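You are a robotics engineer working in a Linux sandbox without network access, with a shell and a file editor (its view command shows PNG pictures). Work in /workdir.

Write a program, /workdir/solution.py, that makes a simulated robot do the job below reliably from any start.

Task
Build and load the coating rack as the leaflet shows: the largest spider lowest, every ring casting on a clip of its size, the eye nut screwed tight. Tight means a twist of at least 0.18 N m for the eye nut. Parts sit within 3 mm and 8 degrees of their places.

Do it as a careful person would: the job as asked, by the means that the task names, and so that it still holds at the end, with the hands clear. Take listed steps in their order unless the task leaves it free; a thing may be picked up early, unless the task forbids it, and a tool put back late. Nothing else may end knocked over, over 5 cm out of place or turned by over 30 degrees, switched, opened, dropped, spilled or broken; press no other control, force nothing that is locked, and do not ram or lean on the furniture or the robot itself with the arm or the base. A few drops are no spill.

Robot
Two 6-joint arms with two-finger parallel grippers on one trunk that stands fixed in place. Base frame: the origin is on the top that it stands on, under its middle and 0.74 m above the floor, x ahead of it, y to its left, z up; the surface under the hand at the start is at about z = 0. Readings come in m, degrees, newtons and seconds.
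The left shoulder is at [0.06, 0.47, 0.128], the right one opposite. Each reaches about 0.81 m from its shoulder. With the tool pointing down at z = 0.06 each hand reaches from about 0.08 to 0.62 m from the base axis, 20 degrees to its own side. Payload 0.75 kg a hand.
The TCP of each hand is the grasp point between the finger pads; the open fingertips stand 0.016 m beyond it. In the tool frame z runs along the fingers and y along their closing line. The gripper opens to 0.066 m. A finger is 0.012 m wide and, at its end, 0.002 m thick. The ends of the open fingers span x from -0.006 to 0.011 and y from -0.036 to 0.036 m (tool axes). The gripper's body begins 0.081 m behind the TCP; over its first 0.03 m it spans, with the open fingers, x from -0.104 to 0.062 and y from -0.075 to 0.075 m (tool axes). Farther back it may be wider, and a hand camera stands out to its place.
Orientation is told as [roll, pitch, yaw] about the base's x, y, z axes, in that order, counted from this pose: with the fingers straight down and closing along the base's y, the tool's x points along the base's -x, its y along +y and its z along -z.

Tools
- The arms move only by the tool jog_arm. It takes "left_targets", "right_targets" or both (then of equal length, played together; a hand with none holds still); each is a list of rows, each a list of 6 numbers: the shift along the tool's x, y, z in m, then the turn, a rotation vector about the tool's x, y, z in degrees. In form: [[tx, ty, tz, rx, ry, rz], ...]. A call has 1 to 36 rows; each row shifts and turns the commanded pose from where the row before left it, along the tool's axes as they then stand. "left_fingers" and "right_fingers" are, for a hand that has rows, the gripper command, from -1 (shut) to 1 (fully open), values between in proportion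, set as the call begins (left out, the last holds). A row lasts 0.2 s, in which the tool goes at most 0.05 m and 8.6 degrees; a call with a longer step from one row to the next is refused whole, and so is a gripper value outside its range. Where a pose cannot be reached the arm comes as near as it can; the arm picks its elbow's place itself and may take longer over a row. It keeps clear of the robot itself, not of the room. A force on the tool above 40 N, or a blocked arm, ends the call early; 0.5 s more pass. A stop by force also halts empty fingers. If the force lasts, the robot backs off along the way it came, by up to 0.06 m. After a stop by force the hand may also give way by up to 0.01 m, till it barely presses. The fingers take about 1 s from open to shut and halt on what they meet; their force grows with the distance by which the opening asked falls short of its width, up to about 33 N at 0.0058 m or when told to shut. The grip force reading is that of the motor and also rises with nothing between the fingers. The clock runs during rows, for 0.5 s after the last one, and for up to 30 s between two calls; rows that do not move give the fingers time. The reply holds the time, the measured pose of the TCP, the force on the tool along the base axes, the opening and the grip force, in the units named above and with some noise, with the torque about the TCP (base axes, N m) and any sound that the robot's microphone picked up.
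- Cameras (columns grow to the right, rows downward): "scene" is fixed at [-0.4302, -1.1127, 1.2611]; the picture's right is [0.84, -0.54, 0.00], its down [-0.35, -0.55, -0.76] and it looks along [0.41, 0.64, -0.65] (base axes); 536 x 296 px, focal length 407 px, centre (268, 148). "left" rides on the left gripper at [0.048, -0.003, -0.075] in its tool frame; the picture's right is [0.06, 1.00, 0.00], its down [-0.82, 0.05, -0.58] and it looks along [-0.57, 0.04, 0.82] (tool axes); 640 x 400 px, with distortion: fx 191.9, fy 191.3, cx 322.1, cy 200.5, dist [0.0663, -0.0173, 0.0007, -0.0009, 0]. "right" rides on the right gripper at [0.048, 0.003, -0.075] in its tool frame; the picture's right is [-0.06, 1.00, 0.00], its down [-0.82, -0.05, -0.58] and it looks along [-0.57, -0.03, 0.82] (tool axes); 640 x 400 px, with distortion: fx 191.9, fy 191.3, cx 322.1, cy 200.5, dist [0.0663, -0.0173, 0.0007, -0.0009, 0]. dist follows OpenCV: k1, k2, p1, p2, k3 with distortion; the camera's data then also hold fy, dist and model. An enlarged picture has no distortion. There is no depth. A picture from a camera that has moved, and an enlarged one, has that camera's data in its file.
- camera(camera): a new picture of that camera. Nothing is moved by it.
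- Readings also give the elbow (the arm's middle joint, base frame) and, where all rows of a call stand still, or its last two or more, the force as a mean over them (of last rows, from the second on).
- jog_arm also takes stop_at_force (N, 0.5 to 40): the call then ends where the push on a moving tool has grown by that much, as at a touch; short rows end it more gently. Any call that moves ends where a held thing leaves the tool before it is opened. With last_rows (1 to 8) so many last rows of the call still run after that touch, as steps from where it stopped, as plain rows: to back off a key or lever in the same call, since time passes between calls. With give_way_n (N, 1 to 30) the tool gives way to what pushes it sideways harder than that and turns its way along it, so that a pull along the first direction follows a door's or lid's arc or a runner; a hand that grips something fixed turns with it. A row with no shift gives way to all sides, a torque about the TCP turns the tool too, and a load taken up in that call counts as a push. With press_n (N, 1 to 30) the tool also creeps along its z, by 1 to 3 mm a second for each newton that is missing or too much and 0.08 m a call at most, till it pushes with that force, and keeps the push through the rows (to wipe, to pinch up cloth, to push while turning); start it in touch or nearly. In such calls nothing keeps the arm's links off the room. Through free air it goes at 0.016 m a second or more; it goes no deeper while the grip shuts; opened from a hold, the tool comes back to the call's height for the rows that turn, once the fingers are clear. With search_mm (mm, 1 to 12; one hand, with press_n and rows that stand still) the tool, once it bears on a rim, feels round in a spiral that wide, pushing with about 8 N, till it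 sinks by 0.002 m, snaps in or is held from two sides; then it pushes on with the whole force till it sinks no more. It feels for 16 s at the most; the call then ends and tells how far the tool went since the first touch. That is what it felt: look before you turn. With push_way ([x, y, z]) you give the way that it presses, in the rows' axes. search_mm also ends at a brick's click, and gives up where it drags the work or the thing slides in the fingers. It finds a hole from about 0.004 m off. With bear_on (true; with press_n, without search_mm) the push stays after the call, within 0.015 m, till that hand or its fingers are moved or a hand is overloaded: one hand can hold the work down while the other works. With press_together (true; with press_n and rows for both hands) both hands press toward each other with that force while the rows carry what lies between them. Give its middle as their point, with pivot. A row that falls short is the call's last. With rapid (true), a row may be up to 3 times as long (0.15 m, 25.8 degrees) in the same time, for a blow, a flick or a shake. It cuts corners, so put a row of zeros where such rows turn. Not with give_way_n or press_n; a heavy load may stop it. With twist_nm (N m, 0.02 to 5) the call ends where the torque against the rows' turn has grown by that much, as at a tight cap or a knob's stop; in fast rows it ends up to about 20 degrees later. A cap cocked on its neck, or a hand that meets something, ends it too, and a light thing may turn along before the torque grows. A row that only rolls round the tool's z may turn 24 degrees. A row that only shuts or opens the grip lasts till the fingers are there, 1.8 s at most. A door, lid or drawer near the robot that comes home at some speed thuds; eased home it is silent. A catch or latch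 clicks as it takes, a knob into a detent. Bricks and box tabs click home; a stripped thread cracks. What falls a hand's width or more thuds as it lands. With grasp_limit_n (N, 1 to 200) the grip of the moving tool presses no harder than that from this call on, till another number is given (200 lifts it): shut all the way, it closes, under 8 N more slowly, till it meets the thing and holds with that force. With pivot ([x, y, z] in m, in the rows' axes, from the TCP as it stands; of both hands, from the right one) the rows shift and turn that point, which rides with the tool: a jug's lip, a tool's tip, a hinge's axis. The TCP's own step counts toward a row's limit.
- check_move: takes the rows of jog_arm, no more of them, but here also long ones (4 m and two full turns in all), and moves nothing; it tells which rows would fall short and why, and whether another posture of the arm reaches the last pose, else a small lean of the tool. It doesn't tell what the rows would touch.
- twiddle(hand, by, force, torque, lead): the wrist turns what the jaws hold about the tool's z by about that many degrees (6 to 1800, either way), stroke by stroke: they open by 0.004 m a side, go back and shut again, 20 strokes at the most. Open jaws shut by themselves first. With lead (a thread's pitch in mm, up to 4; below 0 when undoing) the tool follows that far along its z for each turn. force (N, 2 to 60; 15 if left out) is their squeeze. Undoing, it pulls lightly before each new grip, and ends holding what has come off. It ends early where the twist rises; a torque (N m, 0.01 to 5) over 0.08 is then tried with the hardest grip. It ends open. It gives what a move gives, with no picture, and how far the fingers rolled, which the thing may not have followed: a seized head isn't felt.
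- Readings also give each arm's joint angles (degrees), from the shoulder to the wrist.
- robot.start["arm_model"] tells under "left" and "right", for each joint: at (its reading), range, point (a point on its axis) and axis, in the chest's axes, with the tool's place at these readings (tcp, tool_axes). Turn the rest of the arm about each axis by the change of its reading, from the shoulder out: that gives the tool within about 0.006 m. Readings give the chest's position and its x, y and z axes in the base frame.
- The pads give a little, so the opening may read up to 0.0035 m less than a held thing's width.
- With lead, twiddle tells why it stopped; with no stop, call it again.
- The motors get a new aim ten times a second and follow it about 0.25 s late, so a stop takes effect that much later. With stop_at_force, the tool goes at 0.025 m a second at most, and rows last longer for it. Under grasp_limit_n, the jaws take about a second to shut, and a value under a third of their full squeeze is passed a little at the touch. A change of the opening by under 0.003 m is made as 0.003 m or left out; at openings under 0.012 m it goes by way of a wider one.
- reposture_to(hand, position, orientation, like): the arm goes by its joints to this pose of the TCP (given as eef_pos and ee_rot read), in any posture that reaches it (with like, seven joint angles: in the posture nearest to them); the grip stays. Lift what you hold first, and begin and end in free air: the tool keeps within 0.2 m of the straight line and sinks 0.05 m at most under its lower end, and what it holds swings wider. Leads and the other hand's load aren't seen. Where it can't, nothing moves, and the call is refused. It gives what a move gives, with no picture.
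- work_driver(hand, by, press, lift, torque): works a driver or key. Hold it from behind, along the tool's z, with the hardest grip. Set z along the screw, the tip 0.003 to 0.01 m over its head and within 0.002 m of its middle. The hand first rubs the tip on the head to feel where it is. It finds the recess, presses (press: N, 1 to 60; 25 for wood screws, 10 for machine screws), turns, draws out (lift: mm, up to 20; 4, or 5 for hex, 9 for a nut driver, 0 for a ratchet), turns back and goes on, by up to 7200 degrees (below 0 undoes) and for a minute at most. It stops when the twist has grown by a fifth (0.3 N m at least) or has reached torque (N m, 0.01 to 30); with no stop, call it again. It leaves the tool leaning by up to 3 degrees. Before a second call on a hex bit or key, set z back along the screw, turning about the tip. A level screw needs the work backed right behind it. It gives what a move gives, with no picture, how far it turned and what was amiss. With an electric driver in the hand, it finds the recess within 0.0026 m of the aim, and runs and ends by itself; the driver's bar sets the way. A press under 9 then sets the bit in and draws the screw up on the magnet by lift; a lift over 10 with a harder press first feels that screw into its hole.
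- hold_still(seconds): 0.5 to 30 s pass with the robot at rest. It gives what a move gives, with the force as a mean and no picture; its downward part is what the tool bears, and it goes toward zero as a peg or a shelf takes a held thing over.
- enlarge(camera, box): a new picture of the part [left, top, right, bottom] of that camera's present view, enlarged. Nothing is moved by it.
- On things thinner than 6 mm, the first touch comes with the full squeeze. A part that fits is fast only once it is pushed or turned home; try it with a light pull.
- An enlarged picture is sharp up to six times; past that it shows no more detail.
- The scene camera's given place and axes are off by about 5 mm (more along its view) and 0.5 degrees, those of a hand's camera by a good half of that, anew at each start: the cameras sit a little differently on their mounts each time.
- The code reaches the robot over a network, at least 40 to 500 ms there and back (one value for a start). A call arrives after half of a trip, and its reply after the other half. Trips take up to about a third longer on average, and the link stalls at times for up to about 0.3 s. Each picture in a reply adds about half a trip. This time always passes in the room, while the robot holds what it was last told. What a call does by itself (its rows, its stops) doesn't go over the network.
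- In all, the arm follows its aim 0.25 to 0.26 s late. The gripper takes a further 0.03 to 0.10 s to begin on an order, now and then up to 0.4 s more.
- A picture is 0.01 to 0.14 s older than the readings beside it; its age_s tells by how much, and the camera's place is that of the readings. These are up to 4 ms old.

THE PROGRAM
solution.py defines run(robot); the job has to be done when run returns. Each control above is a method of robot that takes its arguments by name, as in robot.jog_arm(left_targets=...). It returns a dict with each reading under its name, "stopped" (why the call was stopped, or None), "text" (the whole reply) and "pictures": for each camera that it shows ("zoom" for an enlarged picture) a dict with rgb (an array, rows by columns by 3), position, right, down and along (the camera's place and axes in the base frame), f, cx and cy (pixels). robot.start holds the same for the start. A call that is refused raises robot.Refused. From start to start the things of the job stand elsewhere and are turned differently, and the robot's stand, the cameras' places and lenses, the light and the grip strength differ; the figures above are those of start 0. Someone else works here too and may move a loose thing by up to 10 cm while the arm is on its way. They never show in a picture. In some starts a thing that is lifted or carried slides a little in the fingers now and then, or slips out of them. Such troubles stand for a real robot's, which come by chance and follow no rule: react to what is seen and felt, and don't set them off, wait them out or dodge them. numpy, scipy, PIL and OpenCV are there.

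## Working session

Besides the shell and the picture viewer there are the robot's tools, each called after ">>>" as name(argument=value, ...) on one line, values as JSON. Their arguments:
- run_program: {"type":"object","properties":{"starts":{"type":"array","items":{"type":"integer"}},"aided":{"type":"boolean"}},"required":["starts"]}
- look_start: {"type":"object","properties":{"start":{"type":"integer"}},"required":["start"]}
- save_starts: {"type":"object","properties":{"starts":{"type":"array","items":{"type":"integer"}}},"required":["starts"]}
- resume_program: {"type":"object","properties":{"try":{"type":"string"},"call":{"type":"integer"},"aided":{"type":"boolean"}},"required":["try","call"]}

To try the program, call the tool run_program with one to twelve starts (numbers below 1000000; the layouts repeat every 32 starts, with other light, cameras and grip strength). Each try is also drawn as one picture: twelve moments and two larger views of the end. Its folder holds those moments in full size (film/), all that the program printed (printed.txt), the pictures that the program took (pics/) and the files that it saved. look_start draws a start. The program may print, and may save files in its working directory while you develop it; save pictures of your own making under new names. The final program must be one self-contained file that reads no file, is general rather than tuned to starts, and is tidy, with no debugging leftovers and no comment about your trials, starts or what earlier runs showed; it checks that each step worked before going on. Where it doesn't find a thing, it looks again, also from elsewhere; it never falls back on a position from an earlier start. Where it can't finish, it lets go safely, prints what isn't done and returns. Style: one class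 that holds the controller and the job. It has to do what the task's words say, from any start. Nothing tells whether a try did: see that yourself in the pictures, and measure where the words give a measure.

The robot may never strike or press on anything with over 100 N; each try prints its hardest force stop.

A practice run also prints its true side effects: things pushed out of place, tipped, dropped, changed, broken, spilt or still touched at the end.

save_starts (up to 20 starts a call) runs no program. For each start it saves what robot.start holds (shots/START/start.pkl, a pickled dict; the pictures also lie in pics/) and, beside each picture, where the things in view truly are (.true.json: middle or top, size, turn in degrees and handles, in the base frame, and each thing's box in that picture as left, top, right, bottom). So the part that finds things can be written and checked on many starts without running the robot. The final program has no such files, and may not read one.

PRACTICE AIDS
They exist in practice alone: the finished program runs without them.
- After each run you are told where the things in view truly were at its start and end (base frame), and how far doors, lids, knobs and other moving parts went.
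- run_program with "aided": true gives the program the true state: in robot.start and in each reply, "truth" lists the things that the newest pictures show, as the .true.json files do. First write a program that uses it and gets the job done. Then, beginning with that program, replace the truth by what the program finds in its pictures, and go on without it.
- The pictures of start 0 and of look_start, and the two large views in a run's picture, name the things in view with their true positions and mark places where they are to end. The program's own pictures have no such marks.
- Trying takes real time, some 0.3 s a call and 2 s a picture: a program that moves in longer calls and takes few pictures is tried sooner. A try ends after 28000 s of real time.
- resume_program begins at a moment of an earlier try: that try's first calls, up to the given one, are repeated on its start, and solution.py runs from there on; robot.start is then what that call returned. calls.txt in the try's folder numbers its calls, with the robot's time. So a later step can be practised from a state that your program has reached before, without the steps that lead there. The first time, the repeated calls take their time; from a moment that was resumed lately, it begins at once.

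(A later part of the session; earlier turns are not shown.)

```bash
cd /workdir && ls && wc -l src/* dev/* && cat src/a_geom.py src/b_shapes.py
```

```text
dev
pics
runs
shots
solution.py
src
start0
view
   184 src/a_geom.py
   208 src/b_shapes.py
   140 src/c_vision.py
   200 src/d_motion.py
   317 src/e_seeing.py
   117 src/f_plan.py
   136 src/g_hands.py
    34 src/i_job.py
     3 src/z_end.py
    11 dev/a1.py
    39 dev/a2.py
    36 dev/a3.py
    34 dev/a4.py
    14 dev/a5.py
    15 dev/a6.py
    11 dev/a7.py
    25 dev/b1.py
    13 dev/b2.py
    42 dev/base.py
    13 dev/build.sh
    47 dev/bundle.py
    10 dev/c.py
     2 dev/cal11r.pkl
    25 dev/cam.py
  1339 dev/core.py
    16 dev/fing.py
    62 dev/fit.py
    20 dev/g1.py
    43 dev/g2.py
    17 dev/g3.py
    84 dev/geo1.py
    30 dev/geo2.py
    18 dev/geo3.py
    25 dev/kin.py
    24 dev/look.py
    35 dev/m1.py
    13 dev/mont.py
     8 dev/n1.py
     9 dev/n2.py
    15 dev/n3.py
    33 dev/n4.py
    22 dev/off.py
    13 dev/p1.py
    29 dev/q1.py
    17 dev/rect.py
    12 dev/sheet.py
    11 dev/tags.py
    17 dev/truth.py
    33 dev/v.py
    58 dev/wrap.py
     5 dev/x1.py
    13 dev/x2.py
    14 dev/x3.py
    22 dev/x4.py
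    12 dev/x5.py
     7 dev/x6.py
    10 dev/x7.py
    17 dev/zero.py
  3779 total
"""Builds and loads the coating rack with two arms and their hand cameras.

Every thing is found by fitting its known outline to edges in the pictures. The joint and
camera errors are calibrated on the stand and the tray first. Each part is then measured
before the grip, in the fingers, and again where it ends.
"""
import itertools
from types import SimpleNamespace

import cv2
import numpy as np
from numpy.linalg import inv, norm
from scipy.ndimage import gaussian_filter1d, grey_closing, maximum_filter
from scipy.spatial.distance import cdist
from scipy.spatial.transform import Rotation

MM = 1e-3
DEG = np.pi / 180
X, Y, Z = np.eye(3)


# ---------------------------------------------------------------- poses (4 x 4 matrices)

def shift(x=0.0, y=0.0, z=0.0):
    pose = np.eye(4)
    pose[:3, 3] = x, y, z
    return pose


def turn(axis, angle):
    pose = np.eye(4)
    pose[:3, :3] = cv2.Rodrigues(np.asarray(axis, float) * angle)[0]
    return pose


def from_twist(twist):
    return shift(*twist[:3]) @ turn(twist[3:], 1.0)


def to_twist(pose):
    return np.r_[pose[:3, 3], Rotation.from_matrix(pose[:3, :3]).as_rotvec()]


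def from_axes(position, axes):
    pose = shift(*position)
    pose[:3, :3] = Rotation.from_matrix(np.transpose(axes)).as_matrix()
    return pose


def flat(x, y, yaw=0.0, z=0.0):
    return shift(x, y, z) @ turn(Z, yaw)


def yaw_of(pose):
    return np.arctan2(pose[1, 0], pose[0, 0])


def carried(pose, points):
    return points @ pose[:3, :3].T + pose[:3, 3]


def unit(vectors):
    return vectors / np.maximum(norm(vectors, axis=-1, keepdims=True), 1e-12)


def apart(a, b):
    """Distance between two poses, seen from above."""
    return norm(a[:2, 3] - b[:2, 3])


# ---------------------------------------------------------------- the arms

HANDS = ('left', 'right')
OTHER = {'left': 'right', 'right': 'left'}
SENSE = {'left': -1, 'right': 1}
SHOULDER = {'left': np.array([0.06, 0.47, 0.128]), 'right': np.array([0.06, -0.47, 0.128])}
UPPER_ARM, FOREARM, HAND_LENGTH = np.array([0.0595, 0, 0.3]), 0.3, 0.1998
LONGEST_REACH = 0.597
JOINT_LOW = np.array([-120, -95, 15, -150, 12, -168]) * DEG
JOINT_HIGH = np.array([120, 66, 168, 150, 121, 168]) * DEG
STIFFNESS = np.array([200, 200, 200, 80, 80, 20])
DOWN = turn(Y, np.pi)
FULL_OPENING = 0.066
FINGERTIP = 0.0165
FINGERTIP_CORNERS = np.array([(-0.0025, 0, FINGERTIP), (0.0085, 0, FINGERTIP)])
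PAD = np.array([0.003, 0, 0.0115])
MOUNT = {hand: from_axes((0.0475, 0.0028 * s, -0.0753),
                         [(-0.0597 * s, 0.9982, 0), (-0.8168, -0.0489 * s, -0.5748),
                          (-0.5738, -0.0343 * s, 0.8183)]) for hand, s in SENSE.items()}
# Boxes round the gripper in mm (x, |y|, z from and to); the first four ride on a finger.
GRIPPER_BOXES = MM * np.array([
    (-3, 9, 0, 5, 9, 16.5), (-8, 12, 0, 10, -2, 9), (-18, 20, 0, 20, -24, -2),
    (-29, 33, 0, 27, -72, -24), (-25, 25, 0, 79, -102, -70), (20, 65, 0, 11, -94, -67),
    (-120, -20, 0, 25, -140, -89), (-38, 38, 0, 38, -228, -100)])
GAP_WORTH = np.array([3, 2.5, 1.5, 1.2, 1, 1, 1, 1])


def chain(hand, q):
    """The tool's pose, and a point on each joint's axis with that axis' direction."""
    s = SENSE[hand]
    links = (SHOULDER[hand], 0 * Z, UPPER_ARM, FOREARM * Z, 0 * Z, 0 * Z)
    pose, points, axes = np.eye(4), [], []
    for link, axis, angle in zip(links, (s * Z, Y, Y, s * Z, Y, s * Z), q):
        pose = pose @ shift(*link) @ turn(axis, angle)
        points.append(pose[:3, 3])
        axes.append(pose[:3, :3] @ axis)
    return pose @ shift(z=HAND_LENGTH), np.array(points), np.array(axes)


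def jacobian(hand, q, point=None):
    pose, points, axes = chain(hand, q)
    point = pose[:3, 3] if point is None else point
    return np.hstack([np.cross(axes, point - points), axes]).T


def gravity_levers(hand, q):
    return -jacobian(hand, q, carried(chain(hand, q)[0], -0.13 * Z))[2]


def wrist_of(hand, pose):
    return pose[:3, 3] - HAND_LENGTH * pose[:3, 2] - SHOULDER[hand]


def solve_joints(hand, pose):
    """Joint angles with the elbow up; a pose beyond reach gives the stretched arm."""
    wrist, upper = wrist_of(hand, pose), norm(UPPER_ARM)
    out, length = norm(wrist[:2]), norm(wrist)
    bend = np.arccos(min(1.0, (upper ** 2 + length ** 2 - FOREARM ** 2) / (2 * upper * length)))
    first = np.arctan2(out, wrist[2]) - bend
    second = np.arctan2(out - upper * np.sin(first), wrist[2] - upper * np.cos(first))
    first -= np.arctan2(UPPER_ARM[0], UPPER_ARM[2])
    bearing = np.arctan2(wrist[1], wrist[0])
    rest = turn(Y, -second) @ turn(Z, -bearing) @ pose
    s = SENSE[hand]
    return np.array([s * bearing, first, second - first, s * np.arctan2(rest[1, 2], rest[0, 2]),
                     np.arccos(np.clip(rest[2, 2], -1, 1)), s * np.arctan2(rest[2, 1], -rest[2, 0])])


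def reach_left(hand, pose):
    """How far (m, with 1 degree as 1 mm) a pose lies within the arm's limits."""
    spare = LONGEST_REACH - norm(wrist_of(hand, pose))
    if spare < 0:
        return spare
    q = solve_joints(hand, pose)
    return min(spare, np.min(np.minimum(q - JOINT_LOW, JOINT_HIGH - q)) / DEG * MM)


def leaned(hand, pose):
    """The pose, leaning toward the shoulder just as far as the arm needs to get there."""
    across = unit(np.cross(pose[:3, 3] - SHOULDER[hand], Z))
    place = shift(*pose[:3, 3])
    for _ in range(40):
        if norm(wrist_of(hand, pose)) <= LONGEST_REACH:
            break
        pose = place @ turn(across, 2 * DEG) @ inv(place) @ pose
    return pose


def facing(eye, target, yaw):
    """The tool's pose that puts the camera at `eye` with `target` in the clear part of its view."""
    pose = turn(Z, yaw) @ DOWN
    have, want = pose[:3, :3] @ unit(np.array([-.14, 0, 1])), unit(np.subtract(target, eye))
    axis = np.cross(have, want)
    swing = turn(unit(axis), np.arctan2(norm(axis), have @ want))
    return shift(*eye) @ swing @ pose @ shift(-MOUNT['left'][0, 3], 0, -MOUNT['left'][2, 3])


def room_around(hand, pose, opening, balls):
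    """The gap between the gripper and forearm and these balls, and under the gripper's body."""
    boxes = GRIPPER_BOXES.copy()
    boxes[:4, 2:4] += opening / 2
    local = carried(inv(pose), balls[:, :3])
    local[:, 1] = np.abs(local[:, 1])
    near = norm(local, axis=1) < .28 + balls[:, 3]
    outside = np.maximum(boxes[:, 0::2] - local[near, None], local[near, None] - boxes[:, 1::2])
    gaps = (norm(np.maximum(outside, 0), axis=2) - balls[near, 3:]) * GAP_WORTH
    elbow, wrist = chain(hand, solve_joints(hand, pose))[1][2:4]
    forearm = cdist(np.linspace(elbow, wrist, 8), balls[:, :3]) - balls[:, 3] - .04
    body = boxes[3:].copy()
    body[:, 2] = -body[:, 3]
    floor = pose[2, 3] + np.minimum(body[:, 0::2] * pose[2, :3], body[:, 1::2] * pose[2, :3]).sum(1)
    return min(gaps.min(initial=1.0), forearm.min(), floor.min())


# ---------------------------------------------------------------- shapes of the things (mm)
# An outline is a table of samples: place, direction along the edge, direction outward, the
# rounded box section there (half width, half height, radius) and the weights of red, green,
# blue and the blue-to-red ratio under which the thing is brighter than what lies around it.

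GREEN, BRASS, WHITE, BLUE = (-.7, 1, -.3, 0), (.5, .5, -1, 0), (0, 0, 1, 0), (-.8, 0, .4, 0)
DARK, LIGHT, BRIGHT_STEEL = (-.33, -.33, -.34, 0), (.33, .33, .34, 0), (-.7, 0, 1.4, 0)
MIRROR = (0, 0, 0, 1)
SHARP = (0, 0, 0)
TO_METRES = np.repeat([MM, 1, 1, MM, 1], (3, 3, 3, 3, 4))
FLANGE_TOP, POST_TOP, STUD_TOP = 0.018, 0.126, 0.148
RING_ON_TRAY, RING_ON_ARM = 0.020, 0.002
TRAY_HALF = np.array([0.112, 0.135])
# size: reach of the spider's arms, place of its clips, turn of its hole; the half length and
# half width of the ring's hole and the ring's wall
SIZES = {'large': (104.4, 75, 0, 19, 8.1, 8.1), 'medium': (87, 62, 45, 15.7, 7.1, 7),
         'small': (70, 50, 0, 12, 6.1, 5.9)}
# Half of a ring's outer edge: shares of the hole's half length and half width, plus walls.
RING_EDGE = np.array([(0, -1, 0, -.94), (1, -1, .3, -.89), (1, -1, .95, -.55), (1, -1, 1, 0),
                      (1, 1, .81, .2), (1, 1, .64, .75), (1, 1, .1, 1.2), (.55, 1, 0, 1.38),
                      (0, 1, 0, 1.43)])
NUT = SimpleNamespace(radius=11.4, barrel=14.3, eye=29.5, eye_radius=14.3, wire=3.9)


def samples(places, along, outward, section, colour):
    parts = (places, along, outward, section, colour)
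    return np.hstack([np.broadcast_to(part, (len(places), np.shape(part)[-1])) for part in parts])


def line(start, end, outward, section, colour, count):
    start, way = np.array(start, float), np.subtract(end, start)
    along = unit(way)
    outward = unit(outward - along * (along @ outward))
    places = start + np.outer((np.arange(count) + .5) / count, way)
    return samples(places, along, outward, section, colour)


def bar(start, end, across, section, colour, count):
    return np.vstack([line(start, end, side * across, section, colour, count) for side in (1, -1)])


def circle(radius, z, side, section, colour, count, first=0, last=360):
    angles = (first + (np.arange(count) + .5) / count * (last - first)) * DEG
    out = np.c_[np.cos(angles), np.sin(angles), 0 * angles]
    return samples(out * radius + z * Z, np.cross(Z, out), out * side, section, colour)


def cylinder(radius, height, colour, count, first=0, last=360):
    return circle(radius - 1, height / 2, 1, (1, height / 2, .4), colour, count, first, last)


def moved(edges, pose):
    rotation = pose[:3, :3].T
    return np.hstack([carried(pose, edges[:, :3]), edges[:, 3:6] @ rotation,
                      edges[:, 6:9] @ rotation, edges[:, 9:]])


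def around(edges, count):
    return np.vstack([moved(edges, turn(Z, 2 * np.pi * k / count)) for k in range(count)])


def beads(start, end, radius):
    """Balls (x, y, z, radius) in a row: the body of a thing, for sight lines and clearance."""
    count = 1 + int(np.ceil(norm(np.subtract(end, start)) / radius))
    return np.c_[np.linspace(start, end, count), np.full(count, radius)]


def hoop(radius, z, ball):
    out = circle(radius, z, 1, SHARP, WHITE, int(2 * np.pi * radius / ball) + 1)[:, :3]
    return np.c_[out, np.full(len(out), ball)]


def moved_balls(balls, pose):
    return np.c_[carried(pose, balls[:, :3]), balls[:, 3]]


def grasps(point, width, yaws, tilts=range(-45, 46, 9), cost=0.0, frame=np.eye(4)):
    """Poses of the tool with its pads at this point, turned and then tilted about their closing line."""
    return [SimpleNamespace(
        pose=shift(*np.multiply(point, MM)) @ frame @ turn(Z, yaw * DEG) @ turn(Y, tilt * DEG) @ DOWN @ shift(*-PAD),
        width=width * MM, cost=cost + (tilt / 40) ** 2) for yaw in yaws for tilt in tilts]


def shape(edges, balls, colour, blob, symmetry, grasps=(), height=0, step=3, rest=np.eye(4)):
    """blob: radius and height of the patch by which the thing is first noticed; symmetry: the
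    turns that leave it the same (0: any); step: the first search's grid; rest: how it lies."""
    edges = np.vstack(edges) * TO_METRES
    return SimpleNamespace(edges=edges, balls=np.vstack(balls) * MM, colour=np.array(colour),
                           blob=np.array(blob) * MM, symmetry=symmetry, grasps=grasps,
                           height=height * MM, rest=rest, step=step * MM,
                           radius=norm(edges[:, :3] - height * MM / 2 * Z, axis=1).max())


def spider_shape(tip, clip, hole_turn, half_length, half_width, _):
    section, z = (.745 * half_width, .7, .4), 1.9
    long, wide = .9 * half_length - 4.25, half_width - 3.3
    hole = line((5.3, -4, 19.7), (5.3, 4, 19.7), -X, SHARP, LIGHT, 3)
    arm = np.vstack([
        bar((16, 0, z), (clip - long - 9, 0, z), Y, section, GREEN, 7),
        bar((tip - 5, 0, z), (tip - 1, 0, z), Y, section, GREEN, 2),
        line((tip - 1, -3, z), (tip - 1, 3, z), X, (1, .7, .4), GREEN, 3),
        bar((clip - long + 1, 0, 14.9), (clip + long - 1, 0, 14.9), Y, (wide, .2, 0), WHITE, 3),
        bar((clip, -2.5, 14.9), (clip, 2.5, 14.9), X, (long, .2, 0), WHITE, 2),
        cylinder(12.25, 20, GREEN, 4, 33, 57), moved(hole, turn(Z, hole_turn * DEG))])
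    body = np.vstack([beads((16, 0, z), (tip - 4, 0, z), 4),
                      beads((clip - long, 0, 10), (clip + long, 0, 10), 4.5)])
    balls = [moved_balls(body, turn(Z, k * np.pi / 2)) for k in range(4)] + [(0, 0, 10, 12.3)]
    return shape([around(arm, 4)], balls, GREEN, (13, 12), 4,
                 grasps((0, 0, 12.5), 24, range(0, 360, 15)), 20)


def ring_shape(half_length, half_width, wall):
    """Its origin lies under the middle of the hole; the bulged side is toward +y."""
    hole = np.array([half_length, half_width])
    outer = np.c_[RING_EDGE[:, :2] * hole + RING_EDGE[:, 2:] * wall, np.full(len(RING_EDGE), 2.5)]
    inner = np.c_[np.array([(0, 1), (1, 1), (1, -1), (0, -1)]) * hole, np.full(4, 3.2)]
    edges = []
    for points, half in ((outer, 2.5), (inner, .8)):
        for start, end in zip(points, points[1:]):
            out, count = unit(np.cross(end - start, Z)), int(norm(end - start) / 3.5) + 1
            for mirror in ((1, 1, 1), (-1, 1, 1)):
                edges.append(line((start - half * out) * mirror, (end - half * out) * mirror,
                                  out * mirror, (half,) * 3, WHITE, count))
    a, b = hole + wall / 2
    corners = [(a, -b, 2.5), (a, b + 1, 2.5), (-a, b + 1, 2.5), (-a, -b, 2.5), (a, -b, 2.5)]
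    balls = [beads(p, q, wall / 2) for p, q in zip(corners, corners[1:])]
    return shape(edges, balls, WHITE, (.8 * a, 3), 1,
                 grasps((0, .245 * wall, 2.7), np.ptp(outer[:, 1]), (0, 180), range(-50, 51, 5)), 5, step=2)


def nut_shape(lying):
    """Its eye stands in the plane of x and z. Only the faces that mirror the ceiling show."""
    upright = shift(z=NUT.eye) @ turn(X, np.pi / 2)
    band, up, arc = (3.4, shift(y=.6), (20, -25, 205)) if lying else (3, shift(z=2), (12, 48, 132))
    edges = [moved(circle(NUT.eye_radius, 0, side, (band,) * 3, MIRROR, *arc), up @ upright)
             for side in (1, -1)]
    balls = [moved_balls(hoop(NUT.eye_radius, 0, NUT.wire), upright), hoop(5.5, 5.5, 6), hoop(4.5, 12, 6)]
    if not lying:
        edges.append(circle(NUT.radius - .2, NUT.barrel, 1, SHARP, MIRROR, 28))
        on_axis = grasps((-2.5, 0, 9), 22, (0,), (0,)) + grasps((2.5, 0, 9), 22, (180,), (0,))
        return shape(edges, balls, MIRROR, (13, 25), 2, on_axis,
                     48, 1.5)
    base = circle(NUT.radius, .4, 1, SHARP, MIRROR, 8, 35, 145)
    base[:, 6:9] = -Z
    edges += [base, bar(1.5 * Z + Y, (NUT.barrel - 1) * Z + Y, X, (NUT.radius - 1,) * 3, MIRROR, 4)]
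    across = grasps((0, 1.2, NUT.eye), 2 * (NUT.eye_radius + NUT.wire), (0, 180), range(-44, 45, 4),
                    frame=turn(X, -102.5 * DEG) @ turn(Z, np.pi / 2))
    return shape(edges, balls, MIRROR, (17, 12), 1, across, 48, 1.6,
                 shift(0, 24 * MM, 13.6 * MM) @ turn(X, 102.5 * DEG))


def leaflet_shape():
    lean = np.array([148, 0, 257])
    edges = [line((0, -205, 0), (0, 205, 0), -X, SHARP, WHITE, 24)]
    edges += [line(210 * side, 210 * side + .4 * lean, side, SHARP, WHITE, 8) for side in (Y, -Y)]
    rows = [share * lean + 12 * unit(np.cross(Y, lean)) for share in np.linspace(.03, .97, 15)]
    rows += [(185 - 37 * share, 0, 257 * share) for share in np.linspace(.04, .9, 10)]
    balls = [beads(row - 200 * Y, row + 200 * Y, 14) for row in np.array(rows)]
    return shape(edges, balls, WHITE, (0, 0), 1, step=10)


def tray_shape():
    section = (1, 3, .5)
    sides = np.vstack([line((110.9, -125, 3), (110.9, 125, 3), X, section, BLUE, 16),
                       line((-102, 133.9, 3), (102, 133.9, 3), Y, section, BLUE, 16)])
    balls = [beads((x, -123, 0), (x, 123, 0), 14) for x in np.linspace(-100, 100, 9)]
    return shape([around(sides, 2)], balls, BLUE, (120, 6), 2, step=10)


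def finger_edges(opening):
    corners = np.array([(-2.5, 0, 16.5), (8.3, 0, 16.5), (7.45, 2.1, 16.1), (-17.9, 4.1, -24.8),
                        (12.63, 14.66, -11.8)]) + opening / MM / 2 * Y
    edges = []
    for side in (1, -1):
        back, front, outer, up_back, up_outer = corners * (1, side, 1)
        edges += [line(back + X, front - X, np.array([0, -side, .3]), SHARP, DARK, 6),
                  line(back - Z, up_back, np.array([-.3, -side, 0]), SHARP, DARK, 12),
                  line(outer - Z, up_outer, np.array([1, 0, .5]), SHARP, DARK, 12)]
    return np.vstack(edges) * TO_METRES


POST_BALLS = [beads((0, 0, 22), (0, 0, 122), 7), beads((0, 0, 130), (0, 0, 144), 4)]
SHAPES = {
    'stand': shape([circle(64, 5.2, 1, (2, 5.2, 1), DARK, 56), circle(13.9, 16.5, 1, SHARP, LIGHT, 16),
                    bar((0, 0, 135), (0, 0, 144), X, (3.9, 3.9, 3.9), BRIGHT_STEEL, 5)],
                   POST_BALLS + [hoop(58, 3, 8), hoop(42, 1, 9)], DARK, (66, 10), 0, step=6),
    'post': shape([around(line((5, -4, 16.3), (5, 4, 16.3), X, SHARP, DARK, 8), 4),
                   bar((0, 0, 17), (0, 0, 26), X, (5, 5, 0), DARK, 8),
                   circle(13.9, 16, 1, SHARP, LIGHT, 24)],
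                  [beads((0, 0, 22), (0, 0, 122), 5.5)], DARK, (0, 0), 4, step=.6),
    'spacer': shape([circle(11.9, 15.8, 1, SHARP, WHITE, 28), circle(7.5, 15.3, -1, SHARP, WHITE, 20)],
                    [hoop(7, 5, 5), hoop(7.5, 11.5, 4.5)], BRIGHT_STEEL, (12, 14), 0,
                    grasps((0, 0, 9.5), 23, range(0, 360, 30)), 16, step=1.5),
    'collar': shape([cylinder(13.9, 9.8, BRASS, 32), circle(6.5, 9, -1, SHARP, BRASS, 16)],
                    [hoop(9.3, 5, 4.8)], BRASS, (14, 7), 0, grasps((0, 0, 6.5), 27, range(0, 360, 30)), 10, step=2),
    'nut': nut_shape(False), 'lying nut': nut_shape(True), 'leaflet': leaflet_shape(), 'tray': tray_shape(),
    **{size + ' spider': spider_shape(*sizes) for size, sizes in SIZES.items()},
    **{size + ' ring': ring_shape(*sizes[3:]) for size, sizes in SIZES.items()}}
SPIDERS = tuple(size + ' spider' for size in SIZES)
RINGS = tuple(size + ' ring' for size in SIZES)
NUTS = ('nut', 'lying nut')
# A nut that is let go with this much lean falls onto its base.
NEARLY_UPRIGHT = shift(z=3 * MM) @ turn(X, 15 * DEG)
MAST = np.vstack([beads((0, 0, 0), (0, 0, .06), .055), beads((0, 0, .06), (-.02, 0, .4), .035)])


# The room's walls, just beyond the table's far and left edges, as huge balls placed from the stand.
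WALLS = np.array([(100.43, 0, 0, 100), (0, 100.72, 0, 100)])
```

```bash
cd /workdir && cat src/c_vision.py
```

```text
# ---------------------------------------------------------------- fitting outlines to pictures

def project(picture, points):
    """Pixels of points that are given in the camera's frame."""
    depth = np.maximum(points[..., 2], 1e-3)
    x, y = points[..., 0] / depth, points[..., 1] / depth
    k1, k2, p1, p2 = picture.get('dist', np.zeros(4))[:4]
    r2 = np.minimum(x * x + y * y, 4.5)
    gain = 1 + k1 * r2 + k2 * r2 * r2
    u = x * gain + 2 * p1 * x * y + p2 * (r2 + 2 * x * x)
    v = y * gain + 2 * p2 * x * y + p1 * (r2 + 2 * y * y)
    return np.stack([u * picture['f'] + picture['cx'] - .5,
                     v * picture.get('fy', picture['f']) + picture['cy'] - .5], -1)


def channels(rgb):
    """Red, green, blue, and the ratio of blue to red, which shadows leave alone."""
    rgb = rgb.astype(np.float32)
    return np.dstack([rgb, 150 * np.log((rgb[..., 2] + 10) / (rgb[..., 0] + 10))])


def pixels_at(image, uv):
    return cv2.remap(image, uv.astype(np.float32), None, cv2.INTER_LINEAR,
                     borderMode=cv2.BORDER_REPLICATE)


def in_frame(picture, uv, border=4):
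    rows, columns = picture['rgb'].shape[:2]
    return np.all((uv > border) & (uv < (columns - 1 - border, rows - 1 - border)), axis=-1)


def silhouette(edges, eye):
    """The point of each section that a sight line grazes, and the outward normal there."""
    centre, along, out = edges[:, :3], edges[:, 3:6], edges[:, 6:9]
    wide, high, radius = edges[:, 9:10], edges[:, 10:11], edges[:, 11:12]
    up = np.cross(along, out)
    points = centre
    for _ in range(2):
        normal = unit(np.cross(along, points - eye))
        normal *= np.where(np.sum(normal * out, 1, keepdims=True) < 0, -1, 1)
        corner = np.sign(np.sum(normal * up, 1, keepdims=True))
        points = centre + out * (wide - radius) + up * (high - radius) * corner + normal * radius
    return points, normal


def edge_pixels(picture, seen, edges):
    """For a thing at `seen` in the camera's frame: its outline in space and in the picture."""
    points, normal = silhouette(edges, inv(seen)[:3, 3])
    uv = project(picture, carried(seen, points))
    along = unit(project(picture, carried(seen, points + 1e-5 * edges[:, 3:6])) - uv)
    outward = (project(picture, carried(seen, points + 1e-5 * normal)) - uv) / 1e-5
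    across = along[:, ::-1] * (-1, 1)
    scale = np.sum(across * outward, 1)
    return SimpleNamespace(points=points, normal=normal, uv=uv, along=along,
                           across=across * np.sign(scale)[:, None], scale=np.abs(scale) + 1e-6)


def behind_balls(points, eye, balls):
    sight = points - eye
    length = norm(sight, axis=1, keepdims=True)
    centres = balls[:, :3] - eye
    depth = sight / length @ centres.T
    miss = np.sum(centres ** 2, 1) - depth ** 2
    return np.any((miss < balls[:, 3] ** 2) & (depth < length - balls[:, 3]) & (depth > 0), axis=1)


def behind_fingers(points, eye, opening):
    """Points and eye in the tool's frame; the sight lines are judged where they pass the tips."""
    rise = points[..., 2:] - eye[2]
    tips = eye + (points - eye) * (FINGERTIP - eye[2]) / np.maximum(rise, 1e-3)
    x, beyond = tips[..., 0], np.abs(tips[..., 1]) - opening / 2
    inner = beyond > -1.5 * MM + np.maximum(0, -2.5 * MM - x) * (4.5 * opening + .05)
    outer = x < np.maximum(-1 * MM, 10 * MM - beyond * .25)
    between = (np.abs(points[..., 1]) < opening / 2 - MM) & (points[..., 2] < FINGERTIP)
    return inner & outer & ~between | (rise[..., 0] < 5 * MM)


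def nearest_edges(picture, outline, colours, reach):
    """How far outward (m) the picture's edge lies from each sample, and whether there is one."""
    span = np.maximum(reach * outline.scale, 1.5)[:, None]
    half = min(np.ceil(np.median(span) * 1.5), 90) + 3
    steps = np.arange(-half, half + .1, .5)
    grid = outline.uv[:, None] + outline.across[:, None] * steps[:, None]
    rgb = sum(pixels_at(picture['image'], grid + side * outline.along[:, None]) for side in (-1, 0, 1))
    change = gaussian_filter1d(rgb, 1.8, axis=1, order=1) / -1.5
    slope = np.einsum('nmc,nc->nm', change, colours)
    peak = (slope[:, 1:-1] >= slope[:, :-2]) & (slope[:, 1:-1] > slope[:, 2:])
    weight = peak * np.minimum(slope[:, 1:-1], 20 + .2 * slope[:, 1:-1])
    best = np.argmax(weight * np.exp(-(steps[1:-1] / span) ** 2), axis=1) + 1
    before, at, after = (slope[np.arange(len(best)), best + k] for k in (-1, 0, 1))
    offset = steps[best] + .25 * (before - after) / np.minimum(before - 2 * at + after, -1e-6)
    return offset / outline.scale, (at > 2.5) & (np.abs(offset) < 1.3 * span[:, 0])


def fit_outline(picture, seen, edges, prior, reach, tolerance=.6 * MM):
    """Refines `seen`. prior: the information matrix of a twist from it, in the thing's axes."""
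    start = seen
    for width in np.geomspace(reach, tolerance, 5):
        outline = edge_pixels(picture, seen, edges)
        offset, found = nearest_edges(picture, outline, edges[:, 12:], width)
        rows = np.hstack([outline.normal, np.cross(outline.points, outline.normal)])
        noise = np.hypot(.3 / outline.scale, .12 * MM)
        gone, step = to_twist(inv(start) @ seen), np.zeros(6)
        for spread in (1, .5, .3, .3):
            scale = np.maximum(spread * width, noise)
            weight = found / noise ** 2 / (1 + ((offset - rows @ step) / scale) ** 2) ** 2 / 3
            information = rows.T * weight @ rows
            pull = rows.T @ (weight * offset)
            step = np.linalg.solve(information + prior, pull - prior @ gone)
        seen = seen @ from_twist(step)
    good = found & (np.abs(offset - rows @ step) < np.maximum(tolerance, .8 / outline.scale))
    return SimpleNamespace(seen=seen, information=information, pull=pull - information @ step,
                           count=int(good.sum()), share=good.mean(), good=good, outline=outline)


def best_on_grid(picture, camera, edges, pose, centre, radius, yaws, step):
    """The pose, slid over the table and turned about `centre`, whose outline best meets edges."""
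    blur = max(.7, .55 * step * picture['f'] / norm(camera[:3, 3] - pose[:3, 3]))
    shrink = min(1.0, 1.5 / blur)
    image = cv2.resize(picture['image'], None, fx=shrink, fy=shrink, interpolation=cv2.INTER_AREA)
    image = cv2.GaussianBlur(image, (0, 0), blur * shrink)
    dv, du = (slope * 2.5 * blur * shrink for slope in np.gradient(image, axis=(0, 1)))
    ticks = np.arange(-round(radius / step), round(radius / step) + 1) * step
    slides = np.array([(x, y, 0) for x in ticks for y in ticks if np.hypot(x, y) < radius + step])
    best = (-np.inf, pose)
    for yaw in yaws:
        turned = shift(*centre) @ turn(Z, yaw) @ shift(*-centre) @ pose
        seen = inv(camera) @ turned
        outline = edge_pixels(picture, seen, edges)
        uv = project(picture, carried(seen, outline.points)[:, None] + slides @ camera[:3, :3])
        small = (uv + .5) * shrink - .5
        across = outline.across[:, None]
        slope = pixels_at(du, small) * across[..., :1] + pixels_at(dv, small) * across[..., 1:]
        contrast = -np.einsum('nmc,nc->nm', slope, edges[:, 12:])
        score = np.sum((np.tanh(contrast / 18) + contrast / 250) * in_frame(picture, uv), axis=0)
        if score.max() > best[0]:
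            best = (score.max(), shift(*slides[score.argmax()]) @ turned)
    return best[1]
```

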